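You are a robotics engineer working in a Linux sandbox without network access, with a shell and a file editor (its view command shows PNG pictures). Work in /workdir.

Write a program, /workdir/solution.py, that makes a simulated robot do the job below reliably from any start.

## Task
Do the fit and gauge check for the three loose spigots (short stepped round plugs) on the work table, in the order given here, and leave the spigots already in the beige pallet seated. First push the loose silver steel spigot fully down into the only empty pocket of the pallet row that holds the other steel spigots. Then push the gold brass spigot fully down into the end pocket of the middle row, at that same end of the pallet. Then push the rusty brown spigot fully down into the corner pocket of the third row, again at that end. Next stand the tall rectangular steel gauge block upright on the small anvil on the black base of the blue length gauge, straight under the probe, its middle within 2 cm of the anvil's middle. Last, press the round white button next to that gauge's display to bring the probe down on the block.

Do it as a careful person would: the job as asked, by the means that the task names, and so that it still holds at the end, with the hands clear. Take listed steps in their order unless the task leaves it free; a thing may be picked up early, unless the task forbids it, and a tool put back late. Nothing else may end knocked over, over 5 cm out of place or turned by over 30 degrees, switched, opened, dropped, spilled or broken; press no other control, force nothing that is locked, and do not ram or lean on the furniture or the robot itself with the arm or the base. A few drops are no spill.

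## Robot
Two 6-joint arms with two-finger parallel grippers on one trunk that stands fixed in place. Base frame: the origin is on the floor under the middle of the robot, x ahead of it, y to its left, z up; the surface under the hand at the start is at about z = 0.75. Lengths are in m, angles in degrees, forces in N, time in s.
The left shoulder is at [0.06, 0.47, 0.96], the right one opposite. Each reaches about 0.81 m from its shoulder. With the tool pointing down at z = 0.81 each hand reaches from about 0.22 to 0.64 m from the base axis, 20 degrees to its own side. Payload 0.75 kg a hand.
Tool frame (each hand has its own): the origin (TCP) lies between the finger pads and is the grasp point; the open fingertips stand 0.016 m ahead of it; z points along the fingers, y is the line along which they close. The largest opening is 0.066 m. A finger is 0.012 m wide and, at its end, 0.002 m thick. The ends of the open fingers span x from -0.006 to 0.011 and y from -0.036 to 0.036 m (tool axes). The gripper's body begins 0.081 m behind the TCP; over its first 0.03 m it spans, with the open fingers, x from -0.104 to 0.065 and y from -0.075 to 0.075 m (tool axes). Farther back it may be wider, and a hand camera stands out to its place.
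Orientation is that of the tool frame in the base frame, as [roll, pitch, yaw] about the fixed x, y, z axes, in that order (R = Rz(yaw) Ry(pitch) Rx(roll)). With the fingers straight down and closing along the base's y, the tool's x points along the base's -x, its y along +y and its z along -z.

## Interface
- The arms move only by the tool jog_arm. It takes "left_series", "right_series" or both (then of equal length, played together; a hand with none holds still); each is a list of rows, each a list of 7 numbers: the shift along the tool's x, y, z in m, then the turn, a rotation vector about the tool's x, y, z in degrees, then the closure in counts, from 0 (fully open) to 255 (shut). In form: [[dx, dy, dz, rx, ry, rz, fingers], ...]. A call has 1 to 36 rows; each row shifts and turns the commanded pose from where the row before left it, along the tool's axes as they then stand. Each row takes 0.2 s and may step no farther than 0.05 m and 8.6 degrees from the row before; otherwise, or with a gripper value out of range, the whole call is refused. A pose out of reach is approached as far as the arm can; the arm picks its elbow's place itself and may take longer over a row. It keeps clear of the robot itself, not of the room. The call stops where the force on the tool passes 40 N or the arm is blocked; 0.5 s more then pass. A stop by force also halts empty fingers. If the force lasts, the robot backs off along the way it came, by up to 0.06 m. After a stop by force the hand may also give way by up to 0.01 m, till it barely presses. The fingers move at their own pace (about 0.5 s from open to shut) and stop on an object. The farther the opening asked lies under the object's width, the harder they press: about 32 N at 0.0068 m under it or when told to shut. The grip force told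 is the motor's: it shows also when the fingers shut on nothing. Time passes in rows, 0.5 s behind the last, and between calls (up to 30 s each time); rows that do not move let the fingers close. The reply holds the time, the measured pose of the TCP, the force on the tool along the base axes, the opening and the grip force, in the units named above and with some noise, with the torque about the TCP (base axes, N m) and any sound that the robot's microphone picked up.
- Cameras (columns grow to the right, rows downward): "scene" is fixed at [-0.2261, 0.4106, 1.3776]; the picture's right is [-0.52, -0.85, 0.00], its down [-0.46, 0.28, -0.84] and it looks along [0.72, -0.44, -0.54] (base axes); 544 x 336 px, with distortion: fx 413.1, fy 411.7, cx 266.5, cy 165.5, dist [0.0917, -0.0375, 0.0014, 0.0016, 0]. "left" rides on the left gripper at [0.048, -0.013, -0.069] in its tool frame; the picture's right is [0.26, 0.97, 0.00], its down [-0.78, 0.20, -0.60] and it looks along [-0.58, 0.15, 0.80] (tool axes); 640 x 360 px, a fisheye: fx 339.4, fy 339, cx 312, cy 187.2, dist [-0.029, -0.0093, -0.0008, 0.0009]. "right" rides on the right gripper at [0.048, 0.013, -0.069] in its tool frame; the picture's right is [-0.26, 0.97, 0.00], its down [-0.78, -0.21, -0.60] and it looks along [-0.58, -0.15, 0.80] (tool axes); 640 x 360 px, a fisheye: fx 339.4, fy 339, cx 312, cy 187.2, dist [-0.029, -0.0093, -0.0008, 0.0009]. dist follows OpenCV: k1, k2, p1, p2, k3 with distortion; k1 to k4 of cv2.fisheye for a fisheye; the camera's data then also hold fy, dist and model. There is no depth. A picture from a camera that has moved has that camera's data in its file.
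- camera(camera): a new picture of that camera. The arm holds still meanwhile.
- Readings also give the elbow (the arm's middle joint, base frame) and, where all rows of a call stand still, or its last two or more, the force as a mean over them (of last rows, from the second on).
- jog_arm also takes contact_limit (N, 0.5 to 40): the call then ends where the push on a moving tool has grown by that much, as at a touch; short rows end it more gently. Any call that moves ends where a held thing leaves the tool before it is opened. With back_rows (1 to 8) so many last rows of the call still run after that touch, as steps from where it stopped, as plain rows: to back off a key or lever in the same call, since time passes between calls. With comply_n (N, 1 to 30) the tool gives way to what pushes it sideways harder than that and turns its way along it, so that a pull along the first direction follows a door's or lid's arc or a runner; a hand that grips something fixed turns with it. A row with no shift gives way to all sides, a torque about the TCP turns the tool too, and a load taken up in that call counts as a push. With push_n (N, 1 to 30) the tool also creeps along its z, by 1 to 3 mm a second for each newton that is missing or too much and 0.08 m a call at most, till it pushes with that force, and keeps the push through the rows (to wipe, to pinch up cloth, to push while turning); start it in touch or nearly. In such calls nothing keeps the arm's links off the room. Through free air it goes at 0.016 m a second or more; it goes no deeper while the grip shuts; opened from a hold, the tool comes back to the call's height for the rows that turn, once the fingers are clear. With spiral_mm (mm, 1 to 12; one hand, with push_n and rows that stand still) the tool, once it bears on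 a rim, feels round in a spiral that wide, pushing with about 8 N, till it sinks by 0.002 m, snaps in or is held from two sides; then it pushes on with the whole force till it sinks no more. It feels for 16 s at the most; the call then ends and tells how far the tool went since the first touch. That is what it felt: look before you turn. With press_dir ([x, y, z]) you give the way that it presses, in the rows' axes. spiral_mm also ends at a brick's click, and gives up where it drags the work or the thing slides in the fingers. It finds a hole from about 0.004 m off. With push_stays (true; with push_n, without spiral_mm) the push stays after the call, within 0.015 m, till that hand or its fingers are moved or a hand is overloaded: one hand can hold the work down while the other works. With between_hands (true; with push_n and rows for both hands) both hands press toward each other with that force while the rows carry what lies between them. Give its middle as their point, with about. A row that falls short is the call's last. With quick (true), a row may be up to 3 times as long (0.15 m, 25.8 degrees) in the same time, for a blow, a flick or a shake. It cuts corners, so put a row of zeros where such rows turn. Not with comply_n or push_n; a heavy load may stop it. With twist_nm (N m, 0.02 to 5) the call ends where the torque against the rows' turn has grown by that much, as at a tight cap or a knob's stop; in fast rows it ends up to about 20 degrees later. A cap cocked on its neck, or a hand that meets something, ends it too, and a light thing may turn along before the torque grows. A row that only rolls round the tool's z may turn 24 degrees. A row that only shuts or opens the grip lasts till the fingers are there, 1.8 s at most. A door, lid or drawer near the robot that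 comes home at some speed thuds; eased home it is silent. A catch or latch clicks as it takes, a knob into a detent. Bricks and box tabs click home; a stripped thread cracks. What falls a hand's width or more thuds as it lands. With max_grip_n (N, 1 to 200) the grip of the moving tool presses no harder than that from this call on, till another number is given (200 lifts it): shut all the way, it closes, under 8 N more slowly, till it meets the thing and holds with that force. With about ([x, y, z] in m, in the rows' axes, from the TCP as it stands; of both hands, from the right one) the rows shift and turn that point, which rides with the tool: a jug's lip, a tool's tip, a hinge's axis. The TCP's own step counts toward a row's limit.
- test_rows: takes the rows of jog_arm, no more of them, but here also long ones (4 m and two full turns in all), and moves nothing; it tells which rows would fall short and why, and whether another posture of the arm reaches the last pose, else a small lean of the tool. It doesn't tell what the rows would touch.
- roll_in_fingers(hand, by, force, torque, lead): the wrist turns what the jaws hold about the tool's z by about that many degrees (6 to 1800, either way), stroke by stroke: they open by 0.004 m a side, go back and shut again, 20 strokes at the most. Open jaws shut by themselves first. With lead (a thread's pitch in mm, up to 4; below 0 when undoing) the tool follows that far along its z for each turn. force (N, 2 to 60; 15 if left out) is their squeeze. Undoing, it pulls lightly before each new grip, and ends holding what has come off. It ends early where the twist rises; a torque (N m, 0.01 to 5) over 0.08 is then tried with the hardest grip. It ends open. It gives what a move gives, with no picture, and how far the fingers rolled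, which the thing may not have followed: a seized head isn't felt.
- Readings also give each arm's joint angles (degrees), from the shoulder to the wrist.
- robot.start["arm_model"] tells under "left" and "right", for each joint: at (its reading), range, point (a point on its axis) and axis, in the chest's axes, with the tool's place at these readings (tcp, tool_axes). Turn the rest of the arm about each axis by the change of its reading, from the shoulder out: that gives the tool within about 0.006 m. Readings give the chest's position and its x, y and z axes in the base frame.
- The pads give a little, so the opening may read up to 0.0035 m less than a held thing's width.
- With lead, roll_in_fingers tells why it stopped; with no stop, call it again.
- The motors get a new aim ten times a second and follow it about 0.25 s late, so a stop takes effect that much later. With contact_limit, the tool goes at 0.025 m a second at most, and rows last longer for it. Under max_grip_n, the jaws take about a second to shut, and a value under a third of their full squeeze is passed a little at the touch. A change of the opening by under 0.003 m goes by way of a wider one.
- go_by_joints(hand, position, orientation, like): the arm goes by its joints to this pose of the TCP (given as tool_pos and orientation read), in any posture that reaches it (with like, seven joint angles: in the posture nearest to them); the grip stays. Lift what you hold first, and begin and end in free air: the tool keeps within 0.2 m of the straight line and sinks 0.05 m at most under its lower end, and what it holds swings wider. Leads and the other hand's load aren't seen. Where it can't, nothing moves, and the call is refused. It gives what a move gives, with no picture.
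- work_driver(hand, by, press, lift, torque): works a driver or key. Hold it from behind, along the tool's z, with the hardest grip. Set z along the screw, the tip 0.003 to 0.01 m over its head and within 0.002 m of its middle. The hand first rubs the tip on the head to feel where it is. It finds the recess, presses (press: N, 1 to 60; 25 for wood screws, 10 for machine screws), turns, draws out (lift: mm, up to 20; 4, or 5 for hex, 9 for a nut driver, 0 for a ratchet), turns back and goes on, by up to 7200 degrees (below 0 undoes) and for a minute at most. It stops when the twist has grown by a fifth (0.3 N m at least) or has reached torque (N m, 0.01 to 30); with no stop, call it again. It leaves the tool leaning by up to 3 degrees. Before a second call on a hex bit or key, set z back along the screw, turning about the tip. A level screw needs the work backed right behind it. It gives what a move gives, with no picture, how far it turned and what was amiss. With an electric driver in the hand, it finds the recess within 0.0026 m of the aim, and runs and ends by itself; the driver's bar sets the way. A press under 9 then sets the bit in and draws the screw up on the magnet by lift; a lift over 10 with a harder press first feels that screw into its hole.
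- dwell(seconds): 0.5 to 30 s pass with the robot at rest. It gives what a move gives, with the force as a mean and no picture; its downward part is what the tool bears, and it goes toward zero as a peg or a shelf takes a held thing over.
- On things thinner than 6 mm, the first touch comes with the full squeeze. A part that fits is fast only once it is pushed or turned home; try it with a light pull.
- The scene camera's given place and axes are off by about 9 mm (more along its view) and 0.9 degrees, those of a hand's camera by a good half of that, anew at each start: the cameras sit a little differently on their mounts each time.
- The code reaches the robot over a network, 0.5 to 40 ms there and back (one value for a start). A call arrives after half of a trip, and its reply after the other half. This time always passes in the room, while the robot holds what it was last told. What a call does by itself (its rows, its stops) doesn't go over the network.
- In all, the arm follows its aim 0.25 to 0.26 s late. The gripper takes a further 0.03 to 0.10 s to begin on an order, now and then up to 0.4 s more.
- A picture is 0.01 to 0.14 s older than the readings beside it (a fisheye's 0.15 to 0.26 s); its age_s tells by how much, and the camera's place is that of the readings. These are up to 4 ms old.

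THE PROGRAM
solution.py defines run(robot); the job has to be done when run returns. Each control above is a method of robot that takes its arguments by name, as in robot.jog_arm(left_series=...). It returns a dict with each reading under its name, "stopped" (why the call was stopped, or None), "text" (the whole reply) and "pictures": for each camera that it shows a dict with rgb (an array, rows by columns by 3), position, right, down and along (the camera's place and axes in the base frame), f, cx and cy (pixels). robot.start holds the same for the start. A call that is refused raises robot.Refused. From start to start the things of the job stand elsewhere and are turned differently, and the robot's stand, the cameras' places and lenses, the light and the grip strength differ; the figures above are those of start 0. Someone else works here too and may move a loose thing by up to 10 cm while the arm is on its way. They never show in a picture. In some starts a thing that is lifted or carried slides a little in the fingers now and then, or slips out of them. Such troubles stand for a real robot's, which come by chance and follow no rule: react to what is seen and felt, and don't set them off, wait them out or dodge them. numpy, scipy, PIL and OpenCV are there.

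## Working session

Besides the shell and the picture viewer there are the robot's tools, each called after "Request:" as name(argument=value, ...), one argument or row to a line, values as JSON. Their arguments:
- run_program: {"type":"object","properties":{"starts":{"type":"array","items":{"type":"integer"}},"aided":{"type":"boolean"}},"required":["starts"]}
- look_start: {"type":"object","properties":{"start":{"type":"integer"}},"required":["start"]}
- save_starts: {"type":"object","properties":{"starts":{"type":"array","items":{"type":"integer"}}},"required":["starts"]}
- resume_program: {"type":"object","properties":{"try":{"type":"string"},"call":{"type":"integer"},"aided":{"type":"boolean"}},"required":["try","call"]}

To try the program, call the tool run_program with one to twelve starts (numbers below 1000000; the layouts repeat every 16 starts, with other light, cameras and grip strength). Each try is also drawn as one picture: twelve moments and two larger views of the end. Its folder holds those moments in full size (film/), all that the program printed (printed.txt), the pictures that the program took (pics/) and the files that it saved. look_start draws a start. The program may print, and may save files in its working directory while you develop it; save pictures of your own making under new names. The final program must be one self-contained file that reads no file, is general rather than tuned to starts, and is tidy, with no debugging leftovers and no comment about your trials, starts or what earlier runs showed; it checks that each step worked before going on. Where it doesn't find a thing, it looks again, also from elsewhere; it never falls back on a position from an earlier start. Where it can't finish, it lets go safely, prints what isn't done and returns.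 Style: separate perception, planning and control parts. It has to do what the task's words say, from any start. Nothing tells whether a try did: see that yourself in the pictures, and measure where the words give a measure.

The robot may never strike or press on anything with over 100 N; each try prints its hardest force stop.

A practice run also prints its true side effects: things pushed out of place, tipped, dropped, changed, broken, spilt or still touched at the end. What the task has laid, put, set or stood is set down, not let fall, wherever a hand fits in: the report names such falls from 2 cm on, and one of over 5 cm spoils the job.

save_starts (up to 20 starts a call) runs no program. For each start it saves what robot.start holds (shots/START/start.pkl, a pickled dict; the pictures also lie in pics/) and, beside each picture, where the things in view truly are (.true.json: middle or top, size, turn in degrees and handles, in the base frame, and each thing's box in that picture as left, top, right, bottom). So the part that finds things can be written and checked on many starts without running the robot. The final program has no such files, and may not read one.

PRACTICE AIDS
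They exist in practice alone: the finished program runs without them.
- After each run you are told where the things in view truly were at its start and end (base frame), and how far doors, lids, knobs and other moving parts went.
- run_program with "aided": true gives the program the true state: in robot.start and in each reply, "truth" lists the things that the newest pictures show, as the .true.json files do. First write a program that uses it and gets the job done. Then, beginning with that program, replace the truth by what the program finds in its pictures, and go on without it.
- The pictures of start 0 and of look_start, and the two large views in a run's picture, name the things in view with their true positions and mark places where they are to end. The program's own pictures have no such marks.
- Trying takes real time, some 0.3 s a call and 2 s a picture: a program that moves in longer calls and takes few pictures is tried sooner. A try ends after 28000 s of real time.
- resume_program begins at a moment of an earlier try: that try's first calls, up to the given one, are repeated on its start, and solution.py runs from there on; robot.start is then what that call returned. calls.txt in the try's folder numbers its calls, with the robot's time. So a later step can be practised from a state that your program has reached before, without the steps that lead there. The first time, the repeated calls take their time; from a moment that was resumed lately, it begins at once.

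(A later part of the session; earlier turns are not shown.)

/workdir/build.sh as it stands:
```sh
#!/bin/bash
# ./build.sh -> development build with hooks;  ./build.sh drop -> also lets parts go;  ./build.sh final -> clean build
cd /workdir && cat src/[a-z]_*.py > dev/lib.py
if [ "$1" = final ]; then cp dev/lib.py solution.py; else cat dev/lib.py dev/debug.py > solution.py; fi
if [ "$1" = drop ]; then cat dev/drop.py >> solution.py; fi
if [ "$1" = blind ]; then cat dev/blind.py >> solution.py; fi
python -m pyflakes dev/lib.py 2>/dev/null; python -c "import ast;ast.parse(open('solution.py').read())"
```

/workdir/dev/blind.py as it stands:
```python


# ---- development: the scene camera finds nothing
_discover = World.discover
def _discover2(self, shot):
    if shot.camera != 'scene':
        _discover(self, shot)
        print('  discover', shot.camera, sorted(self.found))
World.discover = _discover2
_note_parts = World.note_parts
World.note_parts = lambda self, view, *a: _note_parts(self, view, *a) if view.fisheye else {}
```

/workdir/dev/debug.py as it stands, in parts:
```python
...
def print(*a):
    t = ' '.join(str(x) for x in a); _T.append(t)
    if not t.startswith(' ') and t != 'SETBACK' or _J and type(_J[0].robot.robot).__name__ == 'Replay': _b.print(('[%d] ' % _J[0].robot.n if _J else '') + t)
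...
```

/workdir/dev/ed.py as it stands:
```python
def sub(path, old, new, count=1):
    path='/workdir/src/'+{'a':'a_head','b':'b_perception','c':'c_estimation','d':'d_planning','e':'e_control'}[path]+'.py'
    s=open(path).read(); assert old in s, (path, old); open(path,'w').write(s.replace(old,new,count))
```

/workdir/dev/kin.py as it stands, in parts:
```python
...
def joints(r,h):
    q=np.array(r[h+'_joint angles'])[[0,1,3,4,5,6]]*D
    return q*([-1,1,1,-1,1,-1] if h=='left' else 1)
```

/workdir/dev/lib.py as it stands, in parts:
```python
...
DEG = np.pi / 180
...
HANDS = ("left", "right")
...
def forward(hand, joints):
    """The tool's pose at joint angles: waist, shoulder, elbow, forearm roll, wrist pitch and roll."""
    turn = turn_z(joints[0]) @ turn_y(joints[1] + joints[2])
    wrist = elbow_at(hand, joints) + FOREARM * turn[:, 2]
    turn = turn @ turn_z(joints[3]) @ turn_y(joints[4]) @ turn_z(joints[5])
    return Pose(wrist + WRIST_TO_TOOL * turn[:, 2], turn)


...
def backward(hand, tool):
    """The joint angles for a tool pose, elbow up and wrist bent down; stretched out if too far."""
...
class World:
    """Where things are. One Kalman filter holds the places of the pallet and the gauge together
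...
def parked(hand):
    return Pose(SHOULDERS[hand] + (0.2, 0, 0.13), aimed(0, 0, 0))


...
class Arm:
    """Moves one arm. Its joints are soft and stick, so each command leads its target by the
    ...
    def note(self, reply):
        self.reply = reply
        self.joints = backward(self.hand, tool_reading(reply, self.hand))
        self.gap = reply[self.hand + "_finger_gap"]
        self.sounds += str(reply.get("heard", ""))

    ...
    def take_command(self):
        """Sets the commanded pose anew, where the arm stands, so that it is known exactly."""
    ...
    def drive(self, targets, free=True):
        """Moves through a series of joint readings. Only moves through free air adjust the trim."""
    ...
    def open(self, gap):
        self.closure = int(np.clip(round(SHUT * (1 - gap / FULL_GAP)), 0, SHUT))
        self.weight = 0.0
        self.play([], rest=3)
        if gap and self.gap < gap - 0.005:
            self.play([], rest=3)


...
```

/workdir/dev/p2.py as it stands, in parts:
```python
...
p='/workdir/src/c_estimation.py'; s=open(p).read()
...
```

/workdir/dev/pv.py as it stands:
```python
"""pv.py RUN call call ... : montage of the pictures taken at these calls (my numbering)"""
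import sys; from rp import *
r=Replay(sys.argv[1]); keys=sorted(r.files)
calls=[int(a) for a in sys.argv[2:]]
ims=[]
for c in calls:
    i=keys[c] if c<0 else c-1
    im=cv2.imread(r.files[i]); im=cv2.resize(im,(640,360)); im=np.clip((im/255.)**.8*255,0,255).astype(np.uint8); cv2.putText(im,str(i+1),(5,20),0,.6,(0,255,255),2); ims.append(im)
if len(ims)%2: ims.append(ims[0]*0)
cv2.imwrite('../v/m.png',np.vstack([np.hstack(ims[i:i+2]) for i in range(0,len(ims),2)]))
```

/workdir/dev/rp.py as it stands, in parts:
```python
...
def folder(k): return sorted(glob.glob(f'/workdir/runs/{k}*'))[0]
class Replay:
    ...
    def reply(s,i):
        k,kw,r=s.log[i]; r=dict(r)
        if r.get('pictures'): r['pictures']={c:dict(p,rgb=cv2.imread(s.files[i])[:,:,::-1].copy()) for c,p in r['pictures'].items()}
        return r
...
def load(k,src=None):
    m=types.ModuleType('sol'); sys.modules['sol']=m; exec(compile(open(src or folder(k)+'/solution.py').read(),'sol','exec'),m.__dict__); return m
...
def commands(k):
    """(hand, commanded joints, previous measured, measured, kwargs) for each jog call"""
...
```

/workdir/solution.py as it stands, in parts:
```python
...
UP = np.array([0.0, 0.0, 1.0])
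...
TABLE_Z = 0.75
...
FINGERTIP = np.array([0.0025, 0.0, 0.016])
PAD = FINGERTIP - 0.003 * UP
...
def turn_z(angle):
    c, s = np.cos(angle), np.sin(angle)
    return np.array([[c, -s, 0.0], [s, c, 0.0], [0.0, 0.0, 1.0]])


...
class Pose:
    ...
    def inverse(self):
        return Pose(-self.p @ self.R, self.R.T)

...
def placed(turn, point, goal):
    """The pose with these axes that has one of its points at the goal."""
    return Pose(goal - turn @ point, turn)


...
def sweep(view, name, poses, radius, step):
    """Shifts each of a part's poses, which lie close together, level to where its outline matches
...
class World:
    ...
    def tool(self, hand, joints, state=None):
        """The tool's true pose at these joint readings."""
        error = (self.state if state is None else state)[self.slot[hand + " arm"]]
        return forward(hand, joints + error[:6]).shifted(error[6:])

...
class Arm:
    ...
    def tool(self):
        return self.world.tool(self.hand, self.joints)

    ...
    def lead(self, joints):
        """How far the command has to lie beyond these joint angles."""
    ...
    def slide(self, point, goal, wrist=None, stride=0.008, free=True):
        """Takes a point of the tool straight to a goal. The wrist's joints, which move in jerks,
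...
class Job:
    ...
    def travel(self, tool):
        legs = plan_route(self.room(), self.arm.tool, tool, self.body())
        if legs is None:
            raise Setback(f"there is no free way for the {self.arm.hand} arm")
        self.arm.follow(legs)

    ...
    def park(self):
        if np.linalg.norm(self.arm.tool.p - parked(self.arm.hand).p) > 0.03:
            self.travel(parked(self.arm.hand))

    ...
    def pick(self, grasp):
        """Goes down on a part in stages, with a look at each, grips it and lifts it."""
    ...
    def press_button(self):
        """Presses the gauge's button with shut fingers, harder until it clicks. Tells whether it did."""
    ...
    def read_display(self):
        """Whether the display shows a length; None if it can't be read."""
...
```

View /workdir/runs/019_start84/film.png

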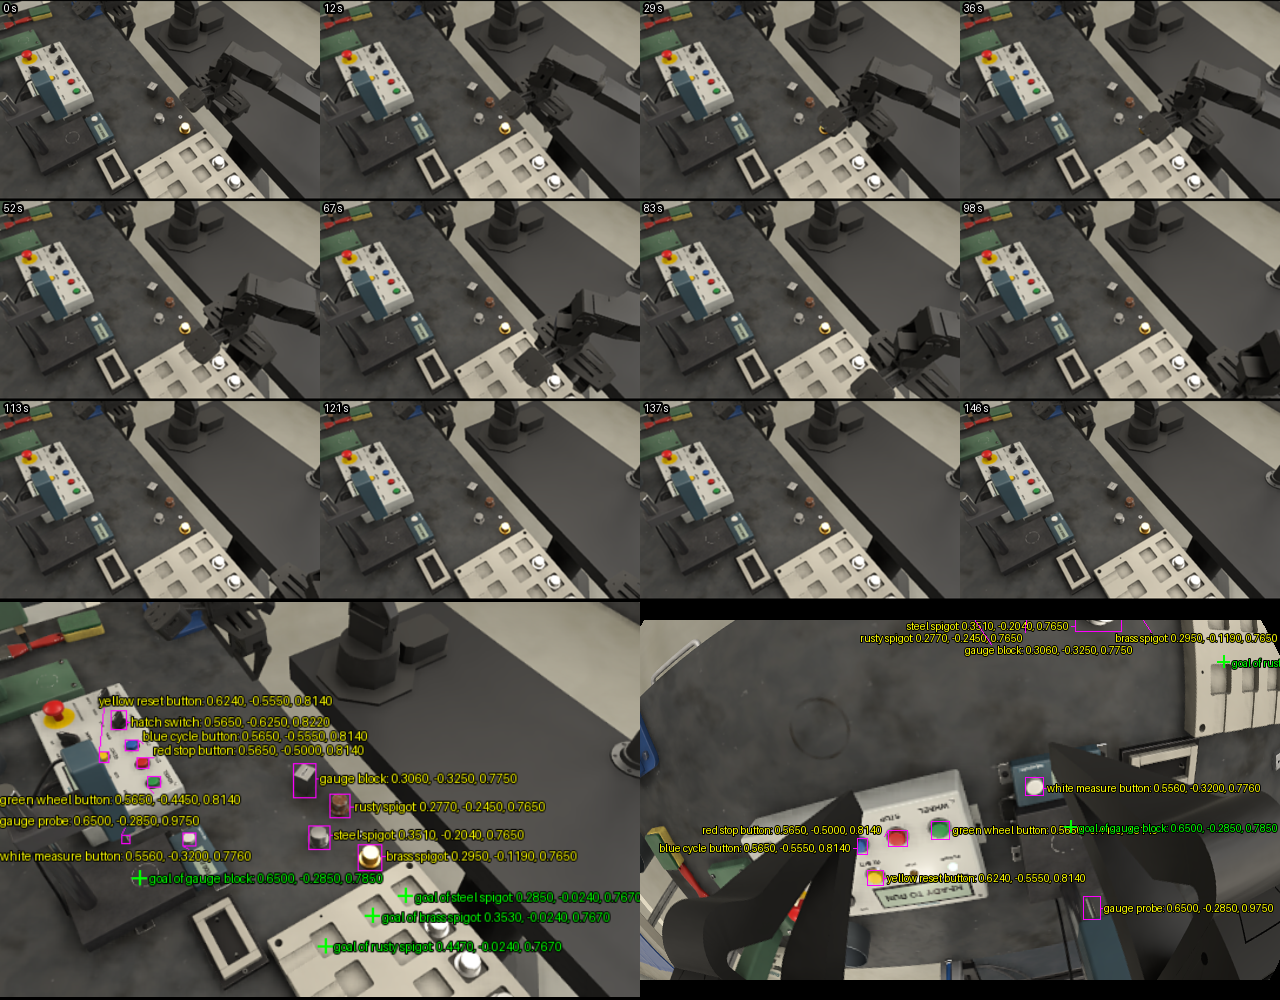

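```bash
cd /workdir/dev && python - <<'E'
from rp import *
start,log=pickle.load(open(folder('019_start84')+'/log.pkl','rb'))
for i,(k,kw,r) in enumerate(log[:16]):
    if k=='camera': continue
    print(i+1,k,r.get('clock'),r['left_tool_pos'],r['left_joint angles'],r['left_ft_force'],(r['stopped'] or '')[:20])
for c in commands('019_start84')[:3]: print(c['i'],np.degrees(c['before']).round(1)); print(np.degrees(c['path'][:12,:3]-c['before'][:3]).round(2).T)
# start postures seen so far
import os
E=[]
for d in sorted(glob.glob('/workdir/runs/0*_start*')):
    if os.path.exists(d+'/log.pkl'):
        try: st,lg=pickle.load(open(d+'/log.pkl','rb'))
        except Exception: continue
        e=min(st[h+'_joint angles'][3] for h in('left','right'))
        stops=[i+1 for i,l in enumerate(lg) if 'force' in str(l[2].get('stopped'))]
        E.append((d.split('/')[-1],e,stops))
print([x for x in E if x[0]>'011'])
print(sorted(round(min(pickle.load(open(f,'rb'))[h+'_joint angles'][3] for h in('left','right'))) for f in glob.glob('/workdir/shots/*/start.pkl')))
E
```

```text
1 go_by_joints 0.9 [0.2893, -0.0164, 1.004] [64.8, 42.7, 0.0, 35.1, 0.0, 103.0, 64.6] [-8.3, 15.2, -8.0] 
2 jog_arm 2.6 [0.293, -0.0155, 1.0043] [64.4, 42.4, 0.0, 35.5, 0.0, 102.5, 64.3] [10.9, -21.4, 9.1] stopped in row 5 (le
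4 go_by_joints 3.4 [0.293, -0.0154, 1.0041] [64.4, 42.4, 0.0, 35.6, 0.0, 102.4, 64.3] [-5.8, 10.7, -6.8] 
5 jog_arm 6.3 [0.297, -0.0107, 1.0102] [63.8, 41.6, 0.0, 35.9, 0.0, 102.6, 63.7] [-3.7, 8.4, -0.9] stopped in row 10 (l
7 go_by_joints 7.1 [0.2968, -0.0105, 1.0041] [63.8, 41.6, 0.0, 37.1, 0.0, 102.0, 63.7] [-7.0, 14.6, -10.5] 
8 jog_arm 12.2 [0.31, 0.0058, 1.0192] [61.8, 39.2, 0.0, 38.5, -0.2, 102.8, 61.8] [4.0, -8.0, 4.2] stopped in row 21 (l
10 go_by_joints 12.9 [0.3096, 0.0063, 1.0215] [61.8, 39.1, 0.0, 38.2, -0.3, 103.1, 61.8] [-12.6, 23.5, -11.6] 
11 jog_arm 20.9 [0.3251, 0.0243, 1.0269] [59.4, 36.4, 0.0, 41.9, -0.2, 102.0, 59.1] [9.8, -16.9, 7.7] 
12 jog_arm 28.6 [0.338, 0.0444, 1.0317] [57.0, 34.2, 0.0, 45.0, -0.3, 102.0, 56.9] [13.7, -21.5, 9.5] 
13 jog_arm 36.3 [0.35, 0.0647, 1.0471] [54.5, 31.3, 0.0, 46.9, -0.2, 102.4, 54.7] [-3.3, 2.6, -3.6] 
14 jog_arm 44.0 [0.3593, 0.0848, 1.0534] [52.3, 28.9, 0.0, 49.7, -0.2, 102.3, 52.2] [8.9, -14.4, 6.4] 
15 jog_arm 51.8 [0.3687, 0.1061, 1.0629] [49.8, 26.2, 0.0, 52.3, -0.2, 102.3, 49.9] [3.6, -5.7, 2.7] 
16 jog_arm 59.5 [0.3748, 0.1277, 1.0712] [47.5, 23.5, 0.0, 55.0, -0.2, 102.4, 47.3] [10.4, -12.2, 8.0] 
2 [-64.8  42.6  35.1   0.  103.  -64.7]
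[[-0.02  0.2   0.39  0.39  0.39  0.59  0.59  0.59  0.78  0.78  0.78  0.98]
 [-1.42 -2.73 -3.15 -3.15 -1.88 -1.88 -1.88 -3.15 -3.58 -3.58 -2.31 -2.31]
 [-0.36 -0.4  -0.4  -0.4  -0.    0.48  0.48  0.08  0.08  0.08  0.48  0.96]]
5 [-64.4  42.2  35.8   0.  102.3 -64.4]
[[-0.    0.2   0.4   0.4   0.4   0.59  0.59  0.59  0.79  0.79  0.79  0.98]
 [-1.39 -2.72 -3.14 -3.14 -1.87 -1.87 -1.87 -3.14 -3.56 -3.56 -2.29 -2.29]
 [-0.55 -0.4  -0.4  -0.4   0.    0.43  0.43  0.03  0.03  0.03  0.43  0.86]]
8 [-6.38e+01  4.15e+01  3.71e+01  1.00e-01  1.02e+02 -6.38e+01]
[[ 0.03  0.2   0.6   0.6   0.6   0.99  0.99  0.99  1.39  1.39  1.39  1.78]
 [-1.58 -2.71 -3.64 -3.64 -2.37 -2.37 -2.37 -3.64 -4.56 -4.56 -3.3  -3.3 ]
 [-1.35 -0.4  -0.4  -0.4   0.    0.45  0.45  0.05  0.05  0.05  0.45  0.91]]
[('011_start11', 31.3, []), ('011_start15', 56.5, []), ('011_start6', 59.8, []), ('011_start7', 44.9, []), ('011_start8', 60.1, []), ('011_start9', 41.2, []), ('012_start0', 42.7, []), ('012_start10', 39.3, []), ('012_start13', 50.9, []), ('012_start2', 51.2, []), ('013_start10', 39.3, []), ('013_start19', 22.4, []), ('013_start2', 51.2, [90]), ('013_start28', 44.7, []), ('014_start18', 52.0, []), ('014_start24', 53.3, []), ('014_start26', 91.1, []), ('014_start30', 45.6, [273, 280, 321, 341, 381, 414, 488, 492]), ('015_start33', 38.2, [130]), ('015_start35', 31.4, []), ('015_start38', 66.3, []), ('015_start40', 53.1, []), ('015_start44', 35.5, []), ('015_start45', 45.0, []), ('015_start46', 38.1, []), ('015_start47', 62.8, []), ('016_start100', 36.0, []), ('016_start101', 44.9, []), ('016_start102', 51.3, []), ('016_start103', 31.4, []), ('016_start104', 45.9, []), ('016_start105', 13.9, []), ('016_start106', 36.3, []), ('016_start107', 36.7, []), ('017_start48', 25.5, []), ('017_start57', 21.0, []), ('017_start61',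 37.6, []), ('017_start62', 90.0, []), ('018_start64', 46.2, []), ('018_start67', 42.1, []), ('018_start69', 93.5, []), ('018_start73', 30.2, [168]), ('018_start75', 15.1, []), ('018_start78', 36.2, []), ('019_start73', 30.2, []), ('019_start75', 15.1, []), ('019_start81', 36.9, []), ('019_start84', 35.1, [2, 5, 8]), ('019_start86', 71.6, []), ('019_start92', 45.3, [])]
[11, 31, 36, 39, 41, 43, 45, 51, 51, 56, 60, 60, 94, 94, 98, 98]
```

```bash
cd /workdir && cat dev/lib.py > solution.py && cat >> solution.py <<'E'


def run(robot):
    world = World(robot.start)
    hand = min(HANDS, key=lambda h: robot.start[h + "_joint angles"][3])
    arm = Arm(robot, world, hand)
    print(hand, robot.start[hand + "_tool_pos"], robot.start[hand + "_joint angles"])
    def go(joints):
        pose = forward(hand, joints)
        r = robot.go_by_joints(hand=hand, position=pose.p.tolist(), orientation=Rotation.from_matrix(pose.R).as_euler("xyz", degrees=True).tolist(), like=list(arm.reply[hand + "_joint angles"]))
        arm.note(r)
        print("go", r["clock"], r[hand + "_joint angles"], r[hand + "_ft_force"], r["stopped"])
    home = arm.joints.copy()
    go(backward(hand, parked(hand)))
    go(backward(hand, parked(hand)))
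    for elbow in (15, 22, 28, 35, 45):
        j = backward(hand, parked(hand)); j[1], j[2], j[4] = 30 * DEG, elbow * DEG, 110 * DEG; j[0] = home[0]
        try:
            go(j)
            arm.take_command()
            arm.stretched = np.zeros(2)
            out = []
            for d in ((-2, 0), (0, 0), (0, 1.5), (-2, 1.5)):
                try:
                    arm.drive([arm.joints + np.array([0, *d, 0, 0, 0]) * DEG * t for t in (0.5, 1)], free=False)
                    out.append(round(float(np.linalg.norm(arm.reply[hand + "_ft_force"]))))
                except Setback:
                    out.append("stop"); arm.take_command()
            print(elbow, out)
        except Exception as e:
            print(elbow, repr(e)[:100])
E
```

```text
(no output)
```

Request:
run_program(
  starts=[84,73],
  aided=true,
)

```text
start 84: the program ran to its end; ended at 35 s after 27 calls; force stops 0; side effects: none; picture: runs/020_start84/film.png
truly, at the start (base frame, m): steel spigot middle [0.351, -0.204, 0.765], turned 165.0 degrees; fifth front pallet pocket top [0.285, -0.024, 0.767], turned -90.0 degrees; brass spigot middle [0.295, -0.119, 0.765], turned 26.0 degrees; fifth middle pallet pocket top [0.353, -0.024, 0.767], turned -90.0 degrees; rusty spigot middle [0.277, -0.245, 0.765], turned -119.0 degrees; fifth back pallet pocket top [0.447, -0.024, 0.767], turned -90.0 degrees; gauge block middle [0.306, -0.325, 0.775], turned -152.0 degrees; gauge anvil top [0.65, -0.285, 0.785], turned -90.0 degrees; white measure button middle [0.556, -0.32, 0.776], slid to -0.0 (shut 0.0, open 0.004); steel spigot middle [0.285, 0.048, 0.783], turned -90.0 degrees; steel spigot middle [0.285, 0.12, 0.783], turned -90.0 degrees; parts pallet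 middle [0.385, 0.12, 0.765], turned -90.0 degrees; gauge probe middle [0.65, -0.285, 0.975], slid to 0.0 (shut 0.0, open 0.11); steel spigot middle [0.285, 0.192, 0.783], turned -90.0 degrees; green wheel button middle [0.565, -0.445, 0.814], slid to -0.0 (shut 0.0, open 0.004); red stop button middle [0.565, -0.5, 0.814], slid to -0.0 (shut 0.0, open 0.004)
truly, at the end (base frame, m): steel spigot middle [0.351, -0.204, 0.765], turned 165.0 degrees; fifth front pallet pocket top [0.285, -0.024, 0.767], turned -90.0 degrees; brass spigot middle [0.295, -0.119, 0.765], turned 26.0 degrees; fifth middle pallet pocket top [0.353, -0.024, 0.767], turned -90.0 degrees; rusty spigot middle [0.277, -0.245, 0.765], turned -119.0 degrees; fifth back pallet pocket top [0.447, -0.024, 0.767], turned -90.0 degrees; gauge block middle [0.306, -0.325, 0.775], turned -152.0 degrees; gauge anvil top [0.65, -0.285, 0.785], turned -90.0 degrees; white measure button middle [0.556, -0.32, 0.776], slid to -0.0 (shut 0.0, open 0.004); gauge probe middle [0.65, -0.285, 0.975], slid to 0.0 (shut 0.0, open 0.11); steel spigot middle [0.285, 0.048, 0.783], turned -90.0 degrees; steel spigot middle [0.285, 0.12, 0.783], turned -90.0 degrees; green wheel button middle [0.565, -0.445, 0.814], slid to -0.0 (shut 0.0, open 0.004); red stop button middle [0.565, -0.5, 0.814], slid to -0.0 (shut 0.0, open 0.004); steel spigot middle [0.285, 0.192, 0.783], turned -90.0 degrees; parts pallet middle [0.385, 0.12, 0.765], turned -90.0 degrees
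truly, parts that move: white measure button slides from 0 (shut) to 4 (open) mm: -0 at the start, -0 to -0 on the way, -0 at the end; gauge probe slides from 0 (shut) to 110 (open) mm: 0 at the start, 0 to 0 on the way, 0 at the end; green wheel button slides from 0 (shut) to 4 (open) mm: -0 at the start, -0 to -0 on the way, -0 at the end; red stop button slides from 0 (shut) to 4 (open) mm: -0 at the start, -0 to -0 on the way, -0 at the end; blue cycle button slides from 0 (shut) to 4 (open) mm: -0 at the start, -0 to -0 on the way, -0 at the end; yellow reset button slides from 0 (shut) to 4 (open) mm: -0 at the start, -0 to -0 on the way, -0 at the end; hatch switch turns from 0 (shut) to 90 (open) degrees: 0 at the start, 0 to 0 on the way, 0 at the end
left [0.2892, -0.0163, 1.0035] [64.8, 42.7, 0.0, 35.1, 0.0, 103.0, 64.6]
go 2.4 [0.0, -28.5, 0.0, 111.9, 0.1, 97.9, -0.2] [10.9, -2.1, 9.8] None
go 3.1 [-0.1, -28.5, 0.0, 112.0, 0.1, 97.9, -0.3] [12.5, -1.0, 8.8] None
15 Refused('it found no way there; nothing moved')
go 5.6 [64.7, 30.1, 0.0, 23.2, 0.0, 109.7, 0.0] [-10.4, 22.3, -18.4] None
22 [12, 27, 33, 36]
go 13.2 [64.7, 29.8, 0.0, 28.5, 0.0, 109.6, 0.0] [2.7, -3.9, 8.5] None
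28 [14, 19, 37, 26]
go 20.9 [64.8, 30.2, 0.0, 34.7, 0.0, 110.0, 0.0] [2.4, -4.4, 8.2] None
35 [10, 15, 22, 26]
go 28.5 [64.7, 30.4, 0.0, 44.5, 0.1, 110.0, 0.0] [3.2, -3.1, 5.2] None
45 [23, 16, 21, 33]

start 73: the program ran to its end; ended at 36 s after 27 calls; force stops 0; side effects: none; picture: runs/020_start73/film.png
truly, at the start (base frame, m): steel spigot middle [0.44, 0.299, 0.765], turned 3.0 degrees; fifth front pallet pocket top [0.335, 0.43, 0.767], turned -90.0 degrees; brass spigot middle [0.369, 0.271, 0.765], turned 146.0 degrees; fifth middle pallet pocket top [0.403, 0.43, 0.767], turned -90.0 degrees; rusty spigot middle [0.336, 0.131, 0.765], turned -90.0 degrees; fifth back pallet pocket top [0.497, 0.43, 0.767], turned -90.0 degrees; gauge block middle [0.517, 0.143, 0.775], turned -20.0 degrees; gauge anvil top [0.7, 0.265, 0.785], turned -90.0 degrees; white measure button middle [0.606, 0.23, 0.776], slid to -0.0 (shut 0.0, open 0.004); steel spigot middle [0.335, 0.502, 0.783], turned -90.0 degrees; steel spigot middle [0.335, 0.574, 0.783], turned -90.0 degrees; parts pallet middle [0.435, 0.574, 0.765], turned -90.0 degrees; steel spigot middle [0.335, 0.646, 0.783], turned -90.0 degrees; blue cycle button middle [0.615, -0.005, 0.814], slid to -0.0 (shut 0.0, open 0.004); red stop button middle [0.615, 0.05, 0.814], slid to -0.0 (shut 0.0, open 0.004); hatch switch middle [0.615, -0.075, 0.822], turned to 0.0 degrees (shut 0.0, open 90.0)
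truly, at the end (base frame, m): steel spigot middle [0.44, 0.299, 0.765], turned 3.0 degrees; fifth front pallet pocket top [0.335, 0.43, 0.767], turned -90.0 degrees; brass spigot middle [0.369, 0.271, 0.765], turned 146.0 degrees; fifth middle pallet pocket top [0.403, 0.43, 0.767], turned -90.0 degrees; rusty spigot middle [0.336, 0.131, 0.765], turned -90.0 degrees; fifth back pallet pocket top [0.497, 0.43, 0.767], turned -90.0 degrees; gauge block middle [0.517, 0.143, 0.775], turned -20.0 degrees; gauge anvil top [0.7, 0.265, 0.785], turned -90.0 degrees; white measure button middle [0.606, 0.23, 0.776], slid to -0.0 (shut 0.0, open 0.004); steel spigot middle [0.335, 0.502, 0.783], turned -90.0 degrees; steel spigot middle [0.335, 0.574, 0.783], turned -90.0 degrees; parts pallet middle [0.435, 0.574, 0.765], turned -90.0 degrees; steel spigot middle [0.335, 0.646, 0.783], turned -90.0 degrees; gauge probe middle [0.7, 0.265, 0.975], slid to 0.0 (shut 0.0, open 0.11); steel spigot middle [0.335, 0.718, 0.783], turned -90.0 degrees; hatch switch middle [0.615, -0.075, 0.822], turned to 0.0 degrees (shut 0.0, open 90.0)
truly, parts that move: white measure button slides from 0 (shut) to 4 (open) mm: -0 at the start, -0 to -0 on the way, -0 at the end; blue cycle button slides from 0 (shut) to 4 (open) mm: -0 at the start, -0 to -0 on the way, -0 at the end; red stop button slides from 0 (shut) to 4 (open) mm: -0 at the start, -0 to -0 on the way, -0 at the end; hatch switch turns from 0 (shut) to 90 (open) degrees: 0 at the start, 0 to 0 on the way, 0 at the end; vice jaw slides from 0 (shut) to 80 (open) mm: 0 at the start, 0 to 0 on the way, 0 at the end; vice screw bar turns from 0 (shut) to 200 (open) degrees: 0 at the start, 0 to 0 on the way, 0 at the end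; gauge probe slides from 0 (shut) to 110 (open) mm: 0 at the start, 0 to 0 on the way, 0 at the end
right [0.2884, 0.0224, 1.0026] [65.1, 45.5, 0.0, 30.2, 0.1, 105.3, 64.9]
go 2.5 [0.1, -28.7, 0.0, 111.9, 0.2, 97.9, 0.0] [8.8, 1.2, 8.8] None
go 3.2 [0.0, -28.8, 0.0, 112.1, 0.2, 97.9, 0.0] [10.4, 1.0, 8.4] None
15 Refused('it found no way there; nothing moved')
go 5.8 [65.0, 30.7, 0.0, 22.1, -0.1, 110.3, 0.1] [-8.4, -18.9, -14.9] None
22 [10, 24, 27, 6]
go 13.6 [65.1, 29.9, 0.0, 28.5, 0.1, 109.8, 0.1] [1.9, 5.0, 10.3] None
28 [16, 21, 22, 14]
go 21.5 [65.1, 30.8, 0.0, 34.8, 0.0, 110.4, 0.1] [-11.7, -26.9, -18.6] None
35 [13, 31, 25, 36]
go 29.3 [65.1, 30.3, 0.0, 44.7, 0.0, 110.1, 0.1] [2.6, 5.8, 9.0] None
45 [6, 7, 22, 32]
```

```bash
cd /workdir/dev && python - <<'E'
import glob,pickle,os
Z=[]
for d in sorted(glob.glob('/workdir/runs/01*_start*')):
    if os.path.exists(d+'/log.pkl'):
        try: st,lg=pickle.load(open(d+'/log.pkl','rb'))
        except Exception: continue
        Z+=[st[h+'_tool_pos'] for h in('left','right')]
import numpy as np; Z=np.array(Z); print(Z.min(0),Z.max(0))
E
for r in 019_start75 019_start81; do grep -vE "^    \[|discover|left\]|right\]|SETBACK|note_parts" ../runs/$r/trace.txt | sed 's/np\.float64//g; s/array//g' | grep -B3 "too close" | cut -c1-150; done; grep -vE "^    \[|discover|SETBACK|note_parts" ../runs/019_start92/trace.txt | sed 's/np\.float64//g; s/array//g' | tail -22 | cut -c1-150; python pv.py 019_start92 -1 -2 -4 -5
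```

```text
[ 0.2599 -0.4769  0.9791] [0.4408 0.4699 1.1367]
  confirm (True, '0.63 1.00', ([0.4, 0.7, 1.6]))
  choose_grasp ('rusty spigot', 'left', 4.97, False)
  inspect [-0.1 -0.2 -1. ]
Setback: something stands too close to the rusty spigot.
--
  confirm (True, '0.57 1.00', ([ 0.6, -6.5, -4. ]))
  choose_grasp ('rusty spigot', 'left', 5.22, False)
  inspect [ 5.3  6.9 -0.1]
Setback: something stands too close to the rusty spigot.
--
  confirm (True, '0.50 1.00', ([ 0.6, -8.4, -2.5]))
  choose_grasp ('rusty spigot', 'left', 4.61, False)
  inspect [2.9 3.6 3.9]
Setback: something stands too close to the rusty spigot.
  choose_grasp ('rusty spigot', 'left', 4.07, False)
  inspect [-3.4 -4.2 -3.8]
Setback: something stands too close to the rusty spigot.
--
  confirm (True, '0.57 1.00', ([-0.8, -2.7, -0.7]))
  choose_grasp ('rusty spigot', 'left', 5.31, False)
  inspect [-0.4 -0.5  2.2]
Setback: something stands too close to the rusty spigot.
  confirm (True, '0.80 1.00', ([ 1.1, -2. ,  2.6]))
  choose_grasp ('brass spigot', 'right', 4.16, False)
  inspect [ 0.6 -0.1 -1.1]
Setback: something stands too close to the brass spigot.
  choose_grasp ('brass spigot', 'right', 7.35, False)
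  inspect [-0.8  0.1 -0.7]
Setback: something stands too close to the brass spigot.
  [365 right]
  locate_fallen ('0.35 1.00', ([ 0.4769, -0.2525,  0.7655]), 91, ([-0.9962,  0.0859, -0.0112]))
  [368 right]
  [371 right]
Setback: no hand can bring the gauge block to its place.
  [372 right]
  [375 right]
  locate_fallen ('0.29 1.00', ([ 0.4766, -0.2527,  0.7658]), 91, ([-0.9953,  0.0948, -0.0185]))
  [378 right]
  locate_fallen ('0.39 1.00', ([ 0.476 , -0.2524,  0.7669]), 90, ([-0.9953,  0.0964, -0.0044]))
  [381 right]
  [384 right]
Setback: no hand can bring the gauge block to its place.
  [385 right]
  [388 right]
  locate_fallen ('0.25 1.00', ([ 0.4811, -0.2522,  0.7671]), 98, ([-0.9854,  0.1077, -0.1315]))
  [391 right]
  locate_fallen ('0.43 1.00', ([ 0.4763, -0.2524,  0.7667]), 91, ([-0.9959,  0.0891, -0.0145]))
  [394 right]
  [397 right]
Giving up: no hand can bring the gauge block to its place. Not done: stand the gauge block on the anvil, press the gauge's button.
calls 398 cpu 429 wall 2439
```

View /workdir/v/m.png

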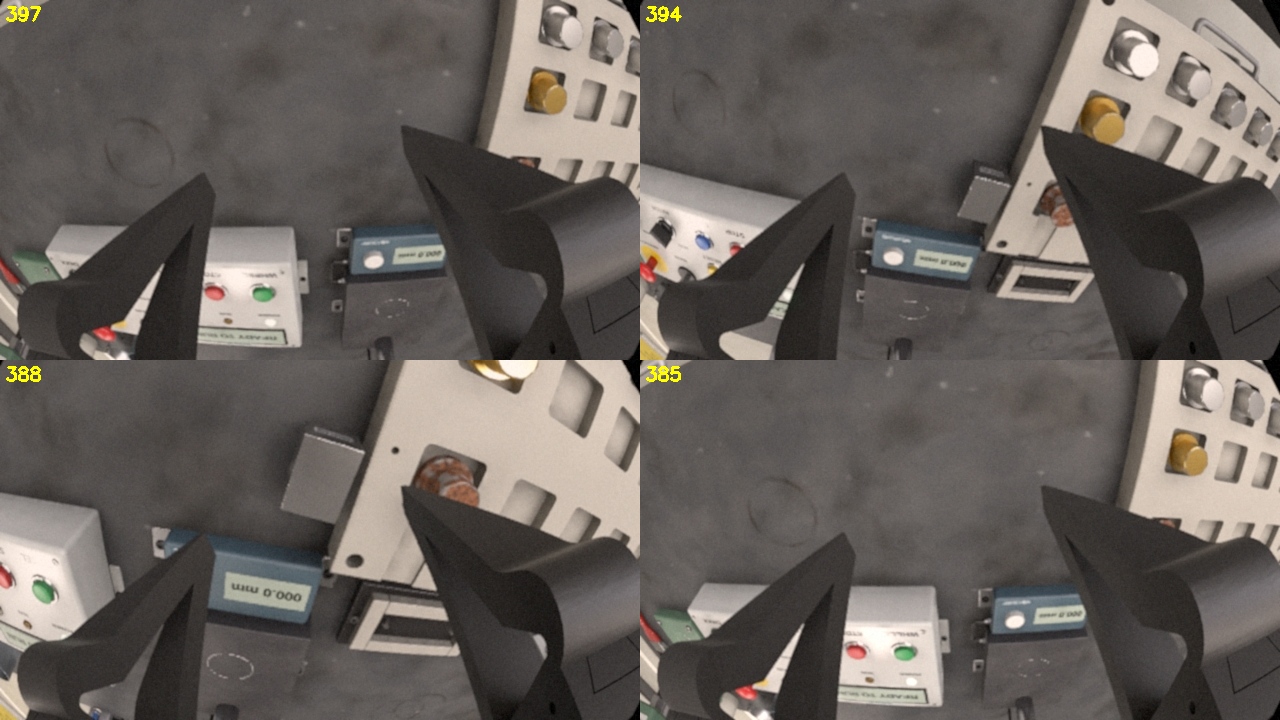

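```bash
cd /workdir/dev && python - <<'E'
from ed import sub
sub('e','''    def take_command(self):
        """Sets the commanded pose anew, where the arm stands, so that it is known exactly."""
        self.heading = np.zeros(6)
        self.command = forward(self.hand, self.joints + self.lead(self.joints))
''','''    def sweep_to(self, joints):
        """Goes to these joint readings in one sweep. That also makes the commanded pose known exactly."""
        self.heading = np.zeros(6)
        self.command = forward(self.hand, joints + self.lead(joints))
''')
sub('e','            self.take_command()\n','            self.sweep_to(self.joints)\n')
sub('e','''    def park(self):
        if np.linalg.norm(self.arm.tool.p - parked(self.arm.hand).p) > 0.03:
            self.travel(parked(self.arm.hand))
''','''    def park(self):
        """Folds the arm up by its shoulder: in one sweep if it hasn't worked yet and stands high."""
        arm, home = self.arm, parked(self.arm.hand)
        if np.linalg.norm(arm.tool.p - home.p) > 0.03:
            if arm.hand not in self.calibrated and arm.tool.p[2] > TABLE_Z + 0.2:
                arm.sweep_to(backward(arm.hand, home))
            else:
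                self.travel(home)
''')
sub('e','''            tool, view = pose * grasp.part.inverse() * grasp.pick, None
''','''            tool, view = adjusted(grasp, pose), None
''')
sub('d','''def over_top(name):''','''def adjusted(grasp, pose):
    """The tool's pose in a grasp, shifted and turned level to where the part really is."""
    change = pose * grasp.part.inverse()
    return placed(turn_z(change.yaw) @ grasp.pick.R, PAD, change(grasp.pick(PAD)))


def over_top(name):''')
sub('e','''        self.pockets, self.dead_ends = {}, 0
''','''        self.pockets, self.dead_ends, self.clicked = {}, 0, False
''')
sub('e','''harder until it clicks. Tells whether it did."""''','''harder until it clicks."""''')
sub('e','''            print(setback)
        arm.slide(FINGERTIP, button + 0.05 * UP)
        return "click" in arm.sounds
''','''            print(f"Setback: {setback}.")
        self.clicked = "click" in arm.sounds
        arm.slide(FINGERTIP, button + 0.05 * UP)
''')
sub('e','''        clicked, reading = self.press_button(), self.read_display()
        if not (reading or (clicked and reading is None)):
            raise''','''        if not self.clicked:
            self.press_button()
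        reading = self.read_display()
        if not (reading or (self.clicked and reading is None)):
            self.clicked = False
            raise''')
sub('e','self.survey, 3)','self.survey, 6)')
sub('e','self.measure, 3)','self.measure, 5)')
E
cd /workdir && ./build.sh && grep -n "take_command" solution.py; awk 'length>120{print FILENAME": "FNR": "length}' src/*.py
```

```text
(no output)
```

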